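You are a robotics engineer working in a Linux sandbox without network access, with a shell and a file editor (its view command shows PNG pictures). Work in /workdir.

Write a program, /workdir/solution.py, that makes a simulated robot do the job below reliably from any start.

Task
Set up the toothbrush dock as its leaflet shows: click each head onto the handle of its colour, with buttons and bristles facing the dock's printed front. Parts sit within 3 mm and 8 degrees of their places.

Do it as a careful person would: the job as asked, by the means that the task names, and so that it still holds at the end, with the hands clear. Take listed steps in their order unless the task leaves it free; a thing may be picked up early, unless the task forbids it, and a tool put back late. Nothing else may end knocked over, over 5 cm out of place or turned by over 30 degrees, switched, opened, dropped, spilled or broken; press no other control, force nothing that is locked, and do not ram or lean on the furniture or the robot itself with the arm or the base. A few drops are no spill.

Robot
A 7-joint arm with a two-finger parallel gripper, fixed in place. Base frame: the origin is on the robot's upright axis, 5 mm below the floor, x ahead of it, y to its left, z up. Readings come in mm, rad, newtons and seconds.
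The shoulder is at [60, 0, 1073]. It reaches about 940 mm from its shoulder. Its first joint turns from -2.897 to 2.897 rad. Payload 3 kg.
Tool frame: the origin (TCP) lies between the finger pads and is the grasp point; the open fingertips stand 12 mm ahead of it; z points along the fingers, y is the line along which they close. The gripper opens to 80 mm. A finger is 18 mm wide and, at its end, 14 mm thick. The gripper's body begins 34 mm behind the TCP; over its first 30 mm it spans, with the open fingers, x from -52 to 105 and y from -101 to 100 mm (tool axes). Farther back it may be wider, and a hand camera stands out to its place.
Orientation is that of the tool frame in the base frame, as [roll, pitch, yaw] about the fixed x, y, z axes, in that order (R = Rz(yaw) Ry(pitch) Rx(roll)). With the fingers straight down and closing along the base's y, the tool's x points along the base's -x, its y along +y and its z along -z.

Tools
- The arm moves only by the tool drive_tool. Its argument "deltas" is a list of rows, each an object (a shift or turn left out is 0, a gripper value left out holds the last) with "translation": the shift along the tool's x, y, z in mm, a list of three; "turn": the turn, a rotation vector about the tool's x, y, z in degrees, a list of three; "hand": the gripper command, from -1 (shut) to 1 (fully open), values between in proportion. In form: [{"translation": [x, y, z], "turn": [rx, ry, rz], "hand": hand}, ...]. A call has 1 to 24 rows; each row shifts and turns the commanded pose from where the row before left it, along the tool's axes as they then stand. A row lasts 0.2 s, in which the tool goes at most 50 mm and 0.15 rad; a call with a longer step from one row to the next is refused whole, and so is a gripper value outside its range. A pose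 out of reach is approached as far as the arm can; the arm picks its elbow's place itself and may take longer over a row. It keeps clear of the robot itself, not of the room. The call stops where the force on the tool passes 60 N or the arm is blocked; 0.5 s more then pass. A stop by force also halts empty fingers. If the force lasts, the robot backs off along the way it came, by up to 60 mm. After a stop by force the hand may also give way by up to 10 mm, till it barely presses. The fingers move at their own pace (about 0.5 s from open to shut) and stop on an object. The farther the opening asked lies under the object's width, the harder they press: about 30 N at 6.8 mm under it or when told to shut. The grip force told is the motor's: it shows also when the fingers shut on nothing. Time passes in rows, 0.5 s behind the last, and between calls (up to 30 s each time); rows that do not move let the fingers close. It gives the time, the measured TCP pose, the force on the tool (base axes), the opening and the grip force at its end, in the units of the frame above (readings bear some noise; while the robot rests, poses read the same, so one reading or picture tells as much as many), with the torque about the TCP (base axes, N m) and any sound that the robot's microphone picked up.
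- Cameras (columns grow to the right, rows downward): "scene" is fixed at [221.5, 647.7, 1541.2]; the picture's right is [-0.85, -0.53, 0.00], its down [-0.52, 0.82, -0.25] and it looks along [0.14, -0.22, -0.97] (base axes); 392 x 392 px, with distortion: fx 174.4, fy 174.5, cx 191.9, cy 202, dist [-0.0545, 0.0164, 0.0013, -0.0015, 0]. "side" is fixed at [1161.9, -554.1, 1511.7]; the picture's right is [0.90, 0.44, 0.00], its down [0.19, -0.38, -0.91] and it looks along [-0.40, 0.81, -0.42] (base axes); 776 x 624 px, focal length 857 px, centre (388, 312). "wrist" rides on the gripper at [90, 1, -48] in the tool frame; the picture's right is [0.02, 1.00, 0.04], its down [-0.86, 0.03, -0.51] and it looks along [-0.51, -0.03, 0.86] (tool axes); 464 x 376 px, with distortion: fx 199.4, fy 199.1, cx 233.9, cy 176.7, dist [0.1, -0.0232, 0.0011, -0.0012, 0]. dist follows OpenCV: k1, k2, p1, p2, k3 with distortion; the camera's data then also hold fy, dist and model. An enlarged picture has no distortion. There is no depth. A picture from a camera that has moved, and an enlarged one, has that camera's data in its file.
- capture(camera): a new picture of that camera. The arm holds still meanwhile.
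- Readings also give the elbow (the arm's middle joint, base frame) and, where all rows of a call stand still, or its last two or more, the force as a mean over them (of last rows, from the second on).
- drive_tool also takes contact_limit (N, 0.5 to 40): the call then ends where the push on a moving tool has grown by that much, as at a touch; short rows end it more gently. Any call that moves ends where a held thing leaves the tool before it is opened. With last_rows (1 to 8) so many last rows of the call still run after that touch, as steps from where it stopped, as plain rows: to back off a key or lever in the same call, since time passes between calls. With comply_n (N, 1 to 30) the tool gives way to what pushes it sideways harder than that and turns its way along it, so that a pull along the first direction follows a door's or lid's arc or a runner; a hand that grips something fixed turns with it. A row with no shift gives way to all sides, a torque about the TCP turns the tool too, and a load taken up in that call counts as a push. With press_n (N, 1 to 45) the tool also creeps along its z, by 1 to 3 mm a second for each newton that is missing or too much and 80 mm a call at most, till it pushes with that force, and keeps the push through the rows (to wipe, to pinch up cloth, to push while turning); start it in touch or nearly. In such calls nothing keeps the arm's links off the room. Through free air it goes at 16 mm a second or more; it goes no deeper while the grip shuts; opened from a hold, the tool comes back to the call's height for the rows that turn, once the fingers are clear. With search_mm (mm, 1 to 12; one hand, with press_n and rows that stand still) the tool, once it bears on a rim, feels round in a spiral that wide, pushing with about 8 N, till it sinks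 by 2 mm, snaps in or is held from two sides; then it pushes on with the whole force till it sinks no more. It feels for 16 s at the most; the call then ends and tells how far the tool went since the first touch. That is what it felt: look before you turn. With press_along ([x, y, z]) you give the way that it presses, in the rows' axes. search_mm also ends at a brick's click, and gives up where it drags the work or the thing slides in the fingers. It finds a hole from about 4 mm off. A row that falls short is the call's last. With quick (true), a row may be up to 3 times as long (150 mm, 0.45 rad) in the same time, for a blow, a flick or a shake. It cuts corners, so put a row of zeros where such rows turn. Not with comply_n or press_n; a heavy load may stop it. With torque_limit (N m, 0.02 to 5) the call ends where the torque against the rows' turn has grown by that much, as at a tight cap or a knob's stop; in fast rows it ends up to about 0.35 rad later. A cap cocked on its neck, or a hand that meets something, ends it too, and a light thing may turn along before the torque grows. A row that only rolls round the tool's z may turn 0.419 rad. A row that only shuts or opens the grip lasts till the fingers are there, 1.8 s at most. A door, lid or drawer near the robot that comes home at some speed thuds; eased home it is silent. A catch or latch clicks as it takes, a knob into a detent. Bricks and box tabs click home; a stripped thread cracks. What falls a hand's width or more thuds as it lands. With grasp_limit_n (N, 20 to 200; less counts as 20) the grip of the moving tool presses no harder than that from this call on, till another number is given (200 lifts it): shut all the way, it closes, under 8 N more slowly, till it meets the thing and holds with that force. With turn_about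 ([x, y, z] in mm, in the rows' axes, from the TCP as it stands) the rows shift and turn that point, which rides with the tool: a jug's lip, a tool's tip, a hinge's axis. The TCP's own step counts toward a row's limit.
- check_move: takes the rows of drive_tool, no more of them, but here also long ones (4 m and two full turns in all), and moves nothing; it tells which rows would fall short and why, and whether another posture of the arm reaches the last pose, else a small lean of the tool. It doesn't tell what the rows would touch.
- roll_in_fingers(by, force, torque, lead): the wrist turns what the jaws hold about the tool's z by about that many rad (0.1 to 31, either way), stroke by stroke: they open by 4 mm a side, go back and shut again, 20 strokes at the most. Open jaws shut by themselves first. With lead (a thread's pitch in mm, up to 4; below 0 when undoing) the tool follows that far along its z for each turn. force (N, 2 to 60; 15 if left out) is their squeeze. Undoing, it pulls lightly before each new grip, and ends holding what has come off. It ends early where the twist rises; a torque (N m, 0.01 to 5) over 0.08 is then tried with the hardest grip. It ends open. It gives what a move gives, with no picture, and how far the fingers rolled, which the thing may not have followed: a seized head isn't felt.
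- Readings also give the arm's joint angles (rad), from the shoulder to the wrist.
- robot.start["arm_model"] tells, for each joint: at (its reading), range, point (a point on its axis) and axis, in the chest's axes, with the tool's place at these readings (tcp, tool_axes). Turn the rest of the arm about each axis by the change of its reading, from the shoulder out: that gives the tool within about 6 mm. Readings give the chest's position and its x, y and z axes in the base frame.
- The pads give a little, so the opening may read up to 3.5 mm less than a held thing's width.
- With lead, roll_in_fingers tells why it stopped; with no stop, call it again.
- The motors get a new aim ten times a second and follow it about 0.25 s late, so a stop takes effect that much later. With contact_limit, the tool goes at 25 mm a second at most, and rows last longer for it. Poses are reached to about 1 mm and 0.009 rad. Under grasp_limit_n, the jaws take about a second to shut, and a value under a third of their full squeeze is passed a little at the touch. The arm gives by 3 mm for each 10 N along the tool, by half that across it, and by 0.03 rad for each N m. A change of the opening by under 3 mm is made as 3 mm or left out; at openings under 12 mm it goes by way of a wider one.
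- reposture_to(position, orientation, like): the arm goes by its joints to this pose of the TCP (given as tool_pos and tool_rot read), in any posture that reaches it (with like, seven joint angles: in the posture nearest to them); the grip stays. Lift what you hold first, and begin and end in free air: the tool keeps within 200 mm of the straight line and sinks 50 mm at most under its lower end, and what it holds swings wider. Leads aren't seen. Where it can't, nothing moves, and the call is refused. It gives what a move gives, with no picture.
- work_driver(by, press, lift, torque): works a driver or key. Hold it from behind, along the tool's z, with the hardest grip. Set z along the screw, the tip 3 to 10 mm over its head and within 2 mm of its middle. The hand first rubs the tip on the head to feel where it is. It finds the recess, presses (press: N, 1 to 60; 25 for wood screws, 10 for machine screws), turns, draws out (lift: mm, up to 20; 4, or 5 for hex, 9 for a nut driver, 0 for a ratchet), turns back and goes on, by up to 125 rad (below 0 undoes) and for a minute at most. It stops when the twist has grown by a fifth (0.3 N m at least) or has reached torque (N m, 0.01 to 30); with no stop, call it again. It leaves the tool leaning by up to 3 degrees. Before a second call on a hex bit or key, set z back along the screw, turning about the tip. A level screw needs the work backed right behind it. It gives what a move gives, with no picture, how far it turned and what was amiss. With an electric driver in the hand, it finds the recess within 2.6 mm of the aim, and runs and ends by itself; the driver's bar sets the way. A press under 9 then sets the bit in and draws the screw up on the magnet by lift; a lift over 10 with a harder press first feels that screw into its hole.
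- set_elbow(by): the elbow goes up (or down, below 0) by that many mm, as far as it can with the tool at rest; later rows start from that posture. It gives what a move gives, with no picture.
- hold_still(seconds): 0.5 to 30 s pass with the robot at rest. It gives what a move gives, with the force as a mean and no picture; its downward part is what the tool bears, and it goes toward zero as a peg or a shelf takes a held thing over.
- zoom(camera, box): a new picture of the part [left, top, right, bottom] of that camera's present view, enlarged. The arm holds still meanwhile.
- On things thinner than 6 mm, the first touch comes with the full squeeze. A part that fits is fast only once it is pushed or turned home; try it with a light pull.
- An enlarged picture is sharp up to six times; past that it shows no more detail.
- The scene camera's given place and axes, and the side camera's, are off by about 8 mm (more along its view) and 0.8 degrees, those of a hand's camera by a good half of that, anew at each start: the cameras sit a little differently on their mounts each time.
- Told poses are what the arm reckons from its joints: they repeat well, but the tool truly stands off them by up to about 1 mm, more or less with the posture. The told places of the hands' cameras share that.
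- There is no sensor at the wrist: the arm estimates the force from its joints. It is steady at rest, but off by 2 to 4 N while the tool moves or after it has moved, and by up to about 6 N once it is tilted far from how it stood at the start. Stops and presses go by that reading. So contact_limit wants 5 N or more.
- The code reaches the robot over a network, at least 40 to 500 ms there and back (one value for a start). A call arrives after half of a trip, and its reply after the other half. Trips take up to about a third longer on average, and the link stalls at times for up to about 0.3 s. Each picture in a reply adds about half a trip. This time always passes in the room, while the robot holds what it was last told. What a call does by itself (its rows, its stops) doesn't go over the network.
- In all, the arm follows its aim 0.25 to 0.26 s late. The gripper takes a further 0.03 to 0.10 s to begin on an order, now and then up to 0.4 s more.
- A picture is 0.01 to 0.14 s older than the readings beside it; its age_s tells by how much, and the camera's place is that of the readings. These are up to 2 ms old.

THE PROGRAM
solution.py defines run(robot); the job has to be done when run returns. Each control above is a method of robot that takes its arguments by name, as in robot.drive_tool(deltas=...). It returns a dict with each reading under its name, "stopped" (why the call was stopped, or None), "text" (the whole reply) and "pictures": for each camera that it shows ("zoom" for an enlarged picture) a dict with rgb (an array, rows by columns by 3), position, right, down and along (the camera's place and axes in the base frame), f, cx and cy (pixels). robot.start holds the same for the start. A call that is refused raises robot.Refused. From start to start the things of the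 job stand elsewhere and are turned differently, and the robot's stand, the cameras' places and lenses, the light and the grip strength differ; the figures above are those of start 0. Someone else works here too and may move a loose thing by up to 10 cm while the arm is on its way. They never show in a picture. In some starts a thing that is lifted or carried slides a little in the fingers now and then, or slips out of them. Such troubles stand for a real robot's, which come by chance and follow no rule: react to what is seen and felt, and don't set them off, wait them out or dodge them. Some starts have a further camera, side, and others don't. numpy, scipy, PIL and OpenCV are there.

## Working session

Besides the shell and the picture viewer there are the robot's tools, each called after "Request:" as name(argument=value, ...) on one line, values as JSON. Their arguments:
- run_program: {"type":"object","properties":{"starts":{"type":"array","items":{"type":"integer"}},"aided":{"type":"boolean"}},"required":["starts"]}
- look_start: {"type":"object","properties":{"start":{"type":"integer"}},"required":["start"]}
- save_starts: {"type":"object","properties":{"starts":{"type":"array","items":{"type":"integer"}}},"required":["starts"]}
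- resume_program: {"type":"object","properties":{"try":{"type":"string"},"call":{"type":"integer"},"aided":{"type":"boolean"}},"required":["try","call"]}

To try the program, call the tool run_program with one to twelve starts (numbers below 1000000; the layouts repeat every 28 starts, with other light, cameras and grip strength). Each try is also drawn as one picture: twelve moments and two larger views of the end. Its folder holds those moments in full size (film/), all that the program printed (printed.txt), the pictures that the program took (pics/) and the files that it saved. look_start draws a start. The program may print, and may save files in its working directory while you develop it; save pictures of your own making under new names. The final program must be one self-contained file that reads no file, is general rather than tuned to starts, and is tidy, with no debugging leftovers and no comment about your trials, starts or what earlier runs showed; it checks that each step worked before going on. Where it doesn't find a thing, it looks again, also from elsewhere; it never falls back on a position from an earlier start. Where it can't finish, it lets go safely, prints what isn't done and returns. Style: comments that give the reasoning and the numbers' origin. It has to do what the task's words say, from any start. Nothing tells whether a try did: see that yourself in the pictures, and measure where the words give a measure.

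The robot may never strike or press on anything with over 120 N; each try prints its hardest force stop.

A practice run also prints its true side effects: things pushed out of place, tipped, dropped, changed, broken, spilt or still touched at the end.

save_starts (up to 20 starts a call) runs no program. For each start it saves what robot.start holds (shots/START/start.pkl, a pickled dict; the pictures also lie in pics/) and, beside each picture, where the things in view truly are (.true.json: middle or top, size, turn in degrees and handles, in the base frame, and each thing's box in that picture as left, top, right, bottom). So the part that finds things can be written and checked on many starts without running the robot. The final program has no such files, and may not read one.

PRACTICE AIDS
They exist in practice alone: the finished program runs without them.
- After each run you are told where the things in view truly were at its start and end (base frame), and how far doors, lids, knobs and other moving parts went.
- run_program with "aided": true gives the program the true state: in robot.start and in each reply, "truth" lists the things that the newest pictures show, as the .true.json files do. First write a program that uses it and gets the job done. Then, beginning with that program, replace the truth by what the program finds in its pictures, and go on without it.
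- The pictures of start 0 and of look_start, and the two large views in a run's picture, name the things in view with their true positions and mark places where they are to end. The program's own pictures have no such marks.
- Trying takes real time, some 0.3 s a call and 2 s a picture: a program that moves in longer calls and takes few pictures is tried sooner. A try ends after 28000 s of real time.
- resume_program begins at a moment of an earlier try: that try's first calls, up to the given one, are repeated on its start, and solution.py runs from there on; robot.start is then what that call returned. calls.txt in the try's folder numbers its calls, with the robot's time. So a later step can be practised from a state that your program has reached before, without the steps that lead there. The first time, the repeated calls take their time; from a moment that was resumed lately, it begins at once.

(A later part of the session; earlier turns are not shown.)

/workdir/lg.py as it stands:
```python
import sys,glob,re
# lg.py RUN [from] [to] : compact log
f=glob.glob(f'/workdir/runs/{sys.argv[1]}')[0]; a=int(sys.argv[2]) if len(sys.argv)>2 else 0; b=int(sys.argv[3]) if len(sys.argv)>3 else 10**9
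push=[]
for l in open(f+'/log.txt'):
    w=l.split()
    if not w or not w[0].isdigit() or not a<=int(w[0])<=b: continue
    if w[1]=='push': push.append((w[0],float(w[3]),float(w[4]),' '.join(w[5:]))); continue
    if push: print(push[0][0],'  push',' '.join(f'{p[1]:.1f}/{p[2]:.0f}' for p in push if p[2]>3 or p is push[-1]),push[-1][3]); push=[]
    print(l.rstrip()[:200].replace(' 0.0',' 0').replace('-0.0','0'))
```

```bash
cd /workdir && ls runs/012_start0 runs/012_start0/film | head -40; python3 lg.py 012_start0 | cut -c1-220 | head -60; cat /tmp/f.py; python3 -c "
import json,glob
for t in json.load(open(glob.glob('shots/0/pics/*scene.true.json')[0])): print(t)" | cut -c1-260
```

```text
runs/012_start0:
calls.txt
data.pkl
film
film.png
log.txt
pics
printed.txt
solution.py

runs/012_start0/film:
00_0s.png
01_48s.png
02_75s.png
03_137s.png
04_192s.png
05_245s.png
06_387s.png
07_485s.png
08_677s.png
09_936s.png
10_1053s.png
11_1211s.png
37 cal [0.8 1.3 5.5 0.4 0.3 -0.1] [547.0 575.8 825.4] 0.99 5
50 found teal handle 3 0.97 err 1.2 2.3 -0.7 yaw -26 tilt 0/0
50 found pink handle 3 1.15 err 0.3 1.0 0.1 yaw 2 tilt 0/0
50 found toothpaste tube 3 0.69 err 0.5 0 -0.6 yaw 0 tilt 0/0
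50 found cup 3 0.79 err 0.5 0.3 -1.7 yaw -11 tilt 0/0
50 found right yellow head 3 1.27 err -0.5 1.4 -0.5 yaw 4 tilt 0/0
50 found left yellow head 3 1.39 err -0.4 0 -0.2 yaw 6 tilt 0/0
50 found teal head 3 1.35 err -0.5 0.9 0.1 yaw -3 tilt 0/0
50 found pink head 3 1.24 err 0 0.5 -0.1 yaw -3 tilt 0/0
50 found floss box 3 0.93 err 0.4 -0.2 -0.2 yaw 0 tilt 0/0
50 found cover 3 0.90 err 0.2 -0.3 -1.1 yaw 0 tilt 0/0
58 found teal handle 5 1.26 err 0.6 1.1 0.6 yaw -1 tilt 0/0
58 found pink handle 5 1.15 err 0.4 0.3 0.7 yaw 1 tilt 0/0
58 found toothpaste tube 5 0.76 err 0.3 0.1 -0.8 yaw -0 tilt 0/0
58 found cup 5 0.75 err 0.5 0.7 -2.0 yaw 6 tilt 0/0
58 found right yellow head 5 1.39 err -0.1 1.3 -0.3 yaw -0 tilt 0/0
58 found left yellow head 5 1.47 err -0.4 0.4 -0.5 yaw 4 tilt 0/0
58 found teal head 5 1.44 err -0.5 1.1 -0.6 yaw 0 tilt 0/0
58 found pink head 5 1.37 err 0 0.8 -0.4 yaw -1 tilt 0/0
58 found floss box 5 0.96 err 0.3 0.3 -0.7 yaw 0 tilt 0/0
58 found cover 5 0.81 err 0.4 0.3 -1.3 yaw 0 tilt 0/0
58 plan right yellow head 44 8.16 [0.0 -20.0 0 -2.9 58.4] [-20.0 -33.0 20.0]
62  see [0.0 -0.1 0.5 0 0 1.0] 0.92 err -0.1 1.4 0.2 yaw 1 tilt 0/0
65  see [0.0 0.4 0.2 0 0 0.3] 0.93 err -0.2 1.0 0.4 yaw 1 tilt 0/0
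68  shut 12.00 12.67 30.40
72  held [0.9 -3.6 0.3 -2.8 -0.8 0.9] 0.89 err 0.4 0.3 0 yaw 1 tilt 3/3 12.00 29.90
73  base [-0.2 0.2 -0.3 0 0 0.1] 0.91
75  held [0 0.5 0.3 0.1 0.1 0] 0.86 err 0.3 1.0 0.2 yaw 1 tilt 0/0 12.00 29.60
76  base [-0.3 0.1 -0.1 0 0 0.1] 0.91
81   push -0.1/6 -0.1/11 [-0.0 0.3]
84  held [-0.1 0 0.4 0.1 0.4 0] 0.90 err 0.2 1.0 0.4 yaw 0 tilt 0/0 12.00 29.70
86 plan right yellow head 89 2.97 [0.0 20.0 0 -2.9 58.4] [88.0 24.0 28.0]
89  see [0.1 -0.1 0.6 0 0 1.7] 0.93 err 0.7 0.7 0.7 yaw 1 tilt 0/0
92  see [0.1 0.2 -0.1 0 0 1.0] 0.95 err 0.5 0.6 0.6 yaw 3 tilt 0/0
95  shut 12.00 12.67 29.90
97 !! stopped in row 24: the held thing left the tool; the commanded pose is now the measured one ['stopped in row 24: the held thing left the tool; the commanded pose is now the measured one']
97 TROUBLE a move ended early (stopped in row 24: the held thing left the tool; the commanded pose is now the measured one)
102 dock anew 0.91 [547.0 575.8 825.4]
102 plan right yellow head 1 1.30 [0.0 20.0 -0.1 -3.1 58.9] [88.0 24.0 28.0]
104 TROUBLE the right yellow head slipped out of the fingers
110 dock anew 0.91 [547.1 575.9 825.4]
121 found teal handle 3 0.29 err 289.8 -188.2 16.4 yaw -8 tilt 0/0
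121 found pink handle 3 0.36 err 478.1 -145.3 0.5 yaw 20 tilt 0/0
121 found toothpaste tube 3 00 None
121 found cup 3 00 None
121 found right yellow head 3 0.53 err -4.3 -0.7 25.1 yaw -62 tilt 0/94
121 found left yellow head 3 0.53 err -4.3 -0.7 25.1 yaw -62 tilt 0/94
121 found teal head 3 0.34 err 492.1 -325.8 0.8 yaw 153 tilt 0/0
121 found pink head 3 0.48 err 503.3 -369.8 0 yaw -55 tilt 0/0
121 found floss box 3 00 None
121 found cover 3 0.48 err 195.7 13.2 0.2 yaw 74 tilt 0/0
132 found teal handle 3 0.22 err 461.2 -448.8 0.7 yaw -129 tilt 0/0
132 found pink handle 3 0.34 err 478.7 -148.1 0.9 yaw 141 tilt 0/0
132 found toothpaste tube 3 00 None
132 found cup 3 0.86 err 1.1 0 0.7 yaw -21 tilt 0/0
132 found right yellow head 3 0.51 err -2.6 -27.3 25.9 yaw 61 tilt 0/94
132 found left yellow head 3 0.51 err -2.6 -27.3 25.9 yaw 61 tilt 0/94
132 found teal head 3 0.30 err 492.8 -325.5 0.7 yaw 166 tilt 0/0
132 found pink head 3 0.44 err 448.3 -37.7 -0.4 yaw -85 tilt 0/0
132 found floss box 3 00 None
exec(open('/workdir/dev.py').read())
def ident(r,a,b,c):
    V=r.views(a,b); pts,col=relief(V); place=r.dock.at((-390,60,85)); near=norm(pts[:,:2]-place[:2])<260
    ps=sorted(sum(leaflet_steps(),[]),key=lambda p:(not p.paint,-p.shape.high[2]))
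    for p in ps: p.scale=r.dock.scale
    for views in (V[::2],V[:1]+r.views(b+1,c)):
      t=time.time()
      for p in ps:
        p.T=None; s,f=find_standing(p,(pts[near],col[near]),views,[r.dock]+[q for q in ps if q.T is not None],r.dock)
        p.T=f.T if s>.6 else None; note(p.name,s,miss_of(p,f.T,r.truth(a)))
      print(time.time()-t)
ident(Run('010_start0'),37,45,53); ident(Run('010_start2'),36,44,52)
time_s
things
```

View /workdir/runs/012_start1/film.png

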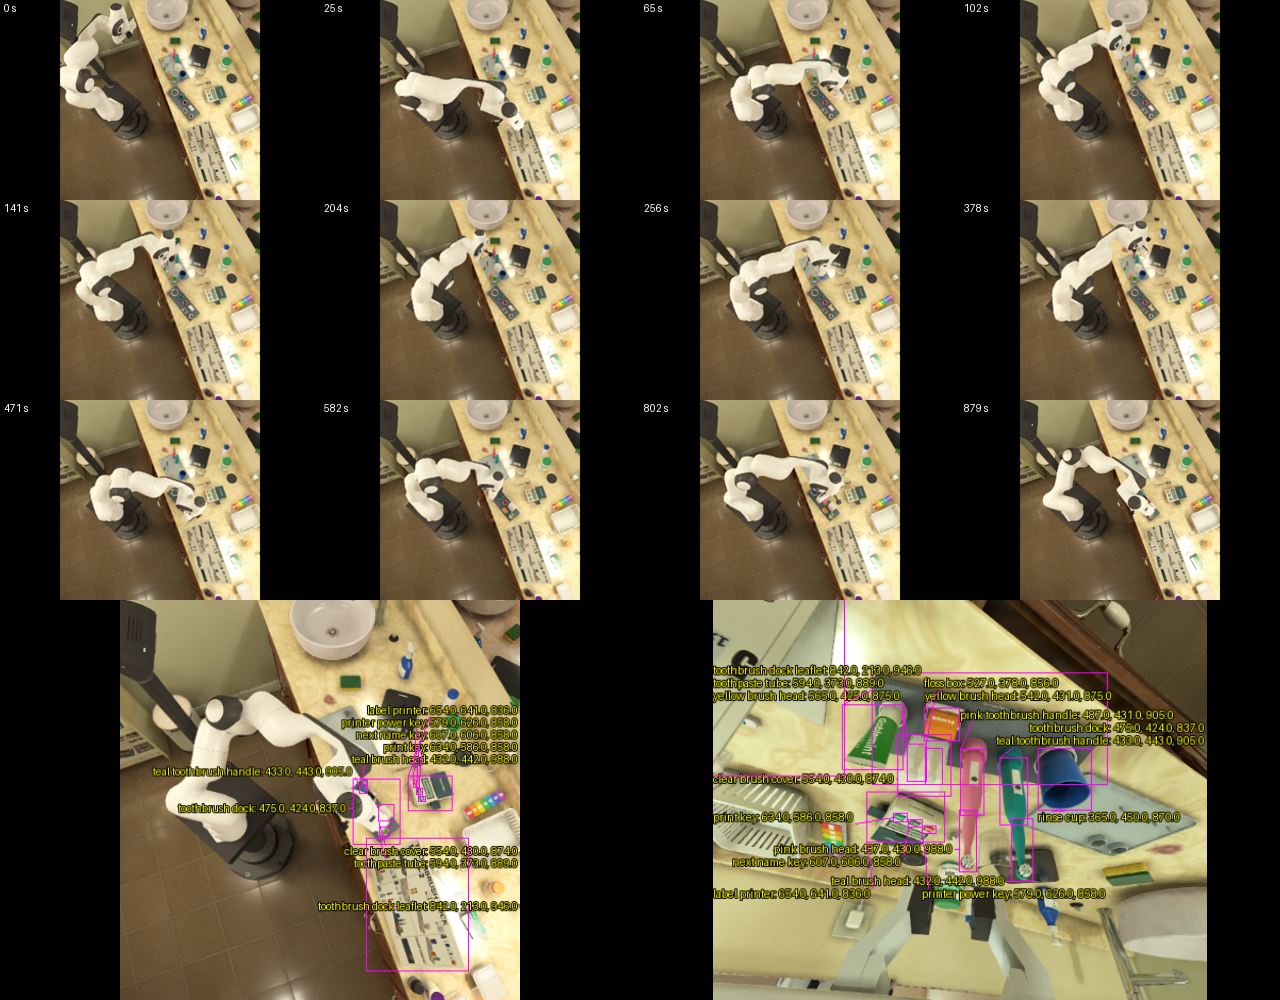

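```bash
cd /workdir && python3 -c "
import json,glob
for t in json.load(open(glob.glob('shots/0/pics/*scene.true.json')[0]))['things']: print(t)" | cut -c1-230; cat runs/012_start0/printed.txt | cut -c1-300| tail; sed -n 90,100p runs/012_start0/calls.txt | cut -c1-200
```

```text
{'name': 'toothbrush dock', 'centre': [547.0, 575.0, 848.0], 'size': [307.0, 109.0, 46.0], 'yaw': -23.0, 'tilt': 0, 'foot_top_z': [825.0, 871.0], 'box': [111, 156, 169, 226]}
{'name': 'teal toothbrush handle', 'centre': [220.0, 792.0, 900.0], 'size': [28.0, 28.0, 142.0], 'yaw': 99.0, 'tilt': 0, 'foot_top_z': [829.0, 972.0], 'box': [168, 276, 178, 290]}
{'name': 'pink toothbrush handle', 'centre': [167.0, 825.0, 900.0], 'size': [28.0, 28.0, 142.0], 'yaw': -94.0, 'tilt': 0, 'foot_top_z': [829.0, 972.0], 'box': [175, 292, 186, 309]}
{'name': 'yellow brush head', 'centre': [121.0, 747.0, 862.0], 'size': [14.0, 16.0, 66.0], 'yaw': 176.0, 'tilt': 0, 'foot_top_z': [829.0, 895.0], 'box': [201, 281, 207, 290]}
{'name': 'yellow brush head', 'centre': [138.0, 694.0, 862.0], 'size': [14.0, 16.0, 66.0], 'yaw': 27.0, 'tilt': 0, 'foot_top_z': [829.0, 895.0]}
{'name': 'clear brush cover', 'centre': [287.0, 740.0, 870.0], 'size': [57.0, 33.0, 81.0], 'yaw': 31.0, 'tilt': 0, 'foot_top_z': [829.0, 910.0], 'box': [156, 253, 175, 264]}
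{'name': 'floss box', 'centre': [259.0, 645.0, 851.0], 'size': [38.0, 16.0, 44.0], 'yaw': -146.0, 'tilt': 0, 'foot_top_z': [829.0, 873.0], 'box': [181, 238, 192, 243]}
{'name': 'toothpaste tube', 'centre': [304.0, 630.0, 885.0], 'size': [40.0, 26.0, 111.0], 'yaw': -149.0, 'tilt': 0, 'foot_top_z': [829.0, 940.0], 'box': [172, 227, 183, 234]}
{'name': 'rinse cup', 'centre': [356.0, 718.0, 865.0], 'size': [56.0, 56.0, 71.0], 'yaw': -54.0, 'tilt': 0, 'foot_top_z': [829.0, 901.0], 'box': [145, 235, 162, 251]}
{'name': 'teal brush head', 'centre': [193.0, 669.0, 862.0], 'size': [14.0, 16.0, 66.0], 'yaw': -119.0, 'tilt': 0, 'foot_top_z': [829.0, 895.0]}
{'name': 'pink brush head', 'centre': [189.0, 705.0, 862.0], 'size': [14.0, 16.0, 66.0], 'yaw': -80.0, 'tilt': 0, 'foot_top_z': [829.0, 895.0]}
EXC .py", line 1175, in do
    if self.work():
       ~~~~~~~~~^^
  File "solution.py", line 1192, in work
    self.advance(todo)
    ~~~~~~~~~~~~^^^^^^
  File "solution.py", line 1233, in advance
    raise Trouble(f'the {part.name} was not found')
<run_path>.Trouble: the left yellow head was not found

90 191.7 s drive_tool
91 192.7 s drive_tool
92 193.1 s zoom
93 194.3 s drive_tool
94 195.3 s drive_tool
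95 196.9 s drive_tool
96 199.6 s drive_tool
97 205.4 s drive_tool
98 208.0 s drive_tool
99 211.5 s drive_tool
100 211.7 s zoom
```

```bash
cd /workdir && for r in 012_start1 012_start6; do python3 lg.py $r | grep -E 'plan|push|!!|inspect' | cut -c1-150; echo; done
```

```text
60 plan right yellow head 17 4.32 [90.0 0 0 0 58.8] [88.0 24.0 28.0]
84   push -0.6/4 -0.4/9 -0.4/14 [0.7 0.2]
96 plan left yellow head 67 3.45 [0.0 0 0 -2.9 58.8] [64.0 24.0 28.0]
119   push -0.2/4 -0.2/10 -0.2/15 [0.6 -0.0]
135 inspect right yellow head 2 1.09 0.74 0.91 err -0.2 0.2 -0.4 yaw 2 tilt 0/0
135 inspect left yellow head 2 1.11 0.23 1.24 err 0 0 -0.4 yaw 1 tilt 0/0
135 plan cover 24 4.70 [0.0 -20.0 0 0 73.7] [76.0 24.0 20.0]
146 !! stopped in row 6: the held thing left the tool; the commanded pose is now the measured one ['stopped in row 6: the held thing left the tool; th
151 plan cover 1 2.09 [0.0 -20.0 0.4 -0.6 73.1] [76.0 24.0 20.0]
192 plan cover 25 4.85 [90.0 -10.0 0 0 73.7] [76.0 24.0 20.0]
215   push -0.6/5 -0.9/10 -1.0/16 -1.1/21 [1.1 1.1]
229 inspect cover 2 0.79 1.25 0.60 err 0.1 0.3 -0.4 yaw -0 tilt 1/0
229 plan toothpaste tube 45 2.88 [-180.0 10.0 0 0 89.6] [128.0 -22.0 20.0]
252   push 2.3/6 2.3/11 2.2/17 [0.2 1.0]
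262 plan floss box 27 11.22 [-180.0 -40.0 -12.9 0 35.9] [62.0 -33.0 20.0]
286   push -0.3/10 [0.1 0.5]
294 plan cup 60 2.66 [30.0 0 0 0 63.7] [-112.0 0 20.0]
316   push 0.3/4 0.2/10 [0.4 0.2]
327 inspect toothpaste tube 2 0.85 0.64 09 err -0.3 -0.5 0.5 yaw 1 tilt 0/0
327 inspect floss box 2 0.88 0.38 0.18 err 0 -0.6 -0.4 yaw -0 tilt 0/0
327 inspect cup 2 0.78 0.59 0.70 err 1.0 -0.7 -0.8 yaw 3 tilt 1/0
327 plan teal handle 179 3.40 [60.0 0 0 0 111.6] [-45.0 10.0 20.0]
350   push -0.5/11 [0.7 0.2]
362 plan pink handle 232 3.49 [-150.0 10.0 0 0 111.6] [10.0 10.0 20.0]
385   push 0.1/8 [0.5 0.8]
402 inspect teal handle 2 1.23 0.58 1.63 err 0.6 0.4 0.4 yaw -1 tilt 0/0
402 inspect pink handle 2 1.25 0.39 1.68 err 0.6 0.3 0.5 yaw 0 tilt 0/0
402 plan teal head 77 2.30 [-180.0 0 0 -2.9 58.8] [-45.0 10.0 142.0]
425   push 5.7/4 4.3/8 [0.4 0.5]
432 !! None ['heard: snap']
432   push -0.0/6 -0.7/11 -0.8/18 -0.7/25 [1.1 0.2]
439 plan pink head 107 2.21 [-180.0 0 0 -2.9 58.8] [10.0 10.0 142.0]
462   push 14.2/3 13.0/6 8.8/4 6.6/7 5.6/11 5.1/16 4.5/20 [1.2 0.6]
471 !! None ['heard: snap']
471   push -0.4/20 -0.2/23 [1.5 0.6]
481 inspect teal head 2 1.08 0.41 0.50 err 0.8 0.1 0.5 yaw -1 tilt 0/0
481 inspect pink head 2 1.00 1.11 0.78 err 0.3 0.5 0.4 yaw 1 tilt 1/1
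486 inspect cover 2 0.80 1.04 0.58 err -0.4 -0.1 -0.3 yaw 0 tilt 0/0
487 !! None ["out of reach, approached as far as the arm can: row 21 (row 21: the arm would meet the robot's body; short by 5.0 mm and 035 rad)"]
489 inspect toothpaste tube 1 0.89 0.77 0.41 err 0.3 0.1 -0.2 yaw 1 tilt 0/0
489 inspect floss box 1 0.85 0.29 0.59 err 0.3 -0.3 -0.5 yaw -1 tilt 0/0
489 inspect cup 1 0.84 0.84 0.69 err 0.6 -0.7 -1.0 yaw 3 tilt 1/0
493 inspect teal handle 2 1.17 0.50 1.45 err -0.2 0 0.2 yaw -1 tilt 0/0
493 inspect pink handle 2 1.18 0.61 2.12 err 0.2 -0.1 0.3 yaw 1 tilt 0/0

58 plan right yellow head 21 9.63 [-90.0 0 0 0 56.5] [88.0 24.0 28.0]
81   push 0.3/5 0.3/11 0.3/15 [0.3 0.4]
93 plan left yellow head 20 4.83 [-180.0 0 0 -2.8 56.5] [64.0 24.0 28.0]
116   push 0.9/3 0.9/8 0.9/14 [0.6 0.2]
133 inspect right yellow head 2 1.22 0.48 0.38 err -0.7 -0.1 -0.5 yaw 1 tilt 0/0
133 inspect left yellow head 2 1.24 0.53 0.33 err -0.7 0.2 -0.4 yaw -0 tilt 0/0
133 plan cover 11 4.55 [0.0 10.0 -14.4 0 70.9] [76.0 24.0 20.0]
156   push -0.3/7 -0.7/11 -1.4/15 -1.5/21 [2.2 -0.5]
172 inspect cover 2 0.86 1.27 1.01 err -0.4 -0.4 -0.3 yaw 0 tilt 0/0
172 plan toothpaste tube 45 2.76 [0.0 -10.0 0 0 86.3] [128.0 -22.0 20.0]
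195   push 0.9/7 0.7/13 [0.7 0.8]
204 plan floss box 17 17.60 [-180.0 0 0 0 34.5] [-112.0 0 20.0]
226   push 1.9/10 [0.4 0.1]
230 plan floss box 52 11.16 [-180.0 -40.0 -12.5 0 34.5] [62.0 -33.0 20.0]
252   push 0.3/6 0.3/15 [0.2 0.1]
260 plan cup 84 2.26 [0.0 -10.0 0 0 61.3] [-112.0 0 20.0]
282   push 0.2/7 0.1/11 [0.5 0.7]
294 inspect toothpaste tube 2 0.90 0.43 1.88 err -0.6 0.1 0 yaw 0 tilt 0/0
294 inspect floss box 2 0.85 0.31 0.32 err -0.2 -0.4 0.2 yaw 0 tilt 0/0
294 inspect cup 2 0.81 0.77 0.71 err 0.6 0.1 -0.6 yaw -8 tilt 1/0
294 plan teal handle 206 3.70 [90.0 10.0 0 0 107.3] [-45.0 10.0 20.0]
317   push 0.1/6 -0.1/12 [0.4 1.0]
329 plan pink handle 244 4.12 [135.0 10.0 0 0 107.3] [10.0 10.0 20.0]
352   push 0.3/7 [0.1 -0.1]
368 inspect teal handle 2 1.22 0.50 1.03 err 0.4 0.1 0.3 yaw -1 tilt 0/0
368 inspect pink handle 2 1.22 0.68 1.71 err 0 0.6 0.5 yaw 2 tilt 0/0
368 plan teal head 84 4.69 [-90.0 -10.0 0 0 56.5] [-45.0 10.0 142.0]
391   push 4.0/5 1.5/4 [-0.0 0.1]
398 !! None ['heard: snap']
398   push -0.2/8 -0.2/14 -0.1/20 -0.2/26 [0.8 0.9]
405 plan pink head 83 5.06 [90.0 0 0 0 56.5] [10.0 10.0 142.0]
428   push 1.6/1 [-0.0 0.2]
435 !! None ['heard: snap']
435   push -0.2/4 -0.2/10 -0.3/16 -0.3/22 -0.5/28 [1.5 -0.5]
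447 inspect teal head 2 1.04 0.53 0.51 err -0.3 0.6 -0.2 yaw 1 tilt 0/0
447 inspect pink head 2 1.10 0.51 0.38 err -0.5 0.7 0 yaw 0 tilt 0/0
453 inspect cover 2 0.86 1.03 0.26 err 0 0.6 -0.6 yaw 2 tilt 0/0
454 !! None ["out of reach, approached as far as the arm can: row 22 (row 22: the arm would meet the robot's body; short by 4.0 mm and 035 rad)"]
456 inspect toothpaste tube 1 0.93 1.22 2.21 err 0.2 0.7 -0.7 yaw 1 tilt 1/0
456 inspect floss box 1 0.86 0.16 0.51 err 0 -0.1 0.1 yaw 0 tilt 1/0
456 inspect cup 1 0.78 1.23 0.63 err 0.1 0.7 -0.9 yaw -8 tilt 1/0
460 inspect teal handle 2 1.21 0.52 1.11 err -0.4 0.4 0.2 yaw -0 tilt 0/0
460 inspect pink handle 2 1.20 0.61 2.45 err 0.1 0.3 0.2 yaw 1 tilt 0/0
```

```bash
cd /workdir && python3 lg.py 012_start1 135 216 | grep -v found | cut -c1-170; python3 lg.py 012_start1 135 216 | grep 'found cover'
```

```text
135 inspect right yellow head 2 1.09 0.74 0.91 err -0.2 0.2 -0.4 yaw 2 tilt 0/0
135 inspect left yellow head 2 1.11 0.23 1.24 err 0 0 -0.4 yaw 1 tilt 0/0
135 plan cover 24 4.70 [0.0 -20.0 0 0 73.7] [76.0 24.0 20.0]
139  see [-0.4 -0.1 0.4 0 0 -0.5] 0.82 err 0.1 -1.5 -1.1 yaw -1 tilt 0/0
142  see [0.0 0.1 -0.1 0 0 0.1] 0.76 err 0.1 -1.4 -1.2 yaw -1 tilt 0/0
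145  shut 33.60 33.27 23.20
146 !! stopped in row 6: the held thing left the tool; the commanded pose is now the measured one ['stopped in row 6: the held thing left the tool; the commanded pose is 
146 TROUBLE a move ended early (stopped in row 6: the held thing left the tool; the commanded pose is now the measured one)
151 dock anew 0.92 [474.7 423.5 813.7]
151 plan cover 1 2.09 [0.0 -20.0 0.4 -0.6 73.1] [76.0 24.0 20.0]
153 TROUBLE the cover slipped out of the fingers
159 dock anew 0.93 [474.7 423.4 813.7]
192 plan cover 25 4.85 [90.0 -10.0 0 0 73.7] [76.0 24.0 20.0]
196  see [0.7 -0.1 0.5 0 0 -0.8] 0.78 err 0.5 -0.9 -1.0 yaw 0 tilt 0/0
199  see [-0.1 0.2 -0.1 0 0 0] 0.92 err 0.4 -0.7 -1.1 yaw 0 tilt 0/0
202  shut 57.40 57.17 25.10
206  held [0.7 -0.2 -0.1 -0.4 -0.4 -0.1] 0.90 err -0.1 -0.1 -0.5 yaw 0 tilt 1/0 57.40 25.00
207  base [-0.1 0.5 -0.1 0 0 0] 0.96
209  held [-0.1 0.2 -0.3 -0.1 0.1 0] 0.94 err 0.7 0.1 -1.0 yaw -0 tilt 1/0 57.40 25.20
210  base [0.0 0.4 -0.2 0 0 0] 0.94
170 found cover 3 0.47 err 420.7 -368.7 -0.7 yaw -59 tilt 0/0
182 found cover 3 0.84 err -0.4 -1.0 -1.9 yaw -0 tilt 0/0
192 found cover 5 0.85 err -0.2 -1.0 -1.5 yaw 1 tilt 0/0
```

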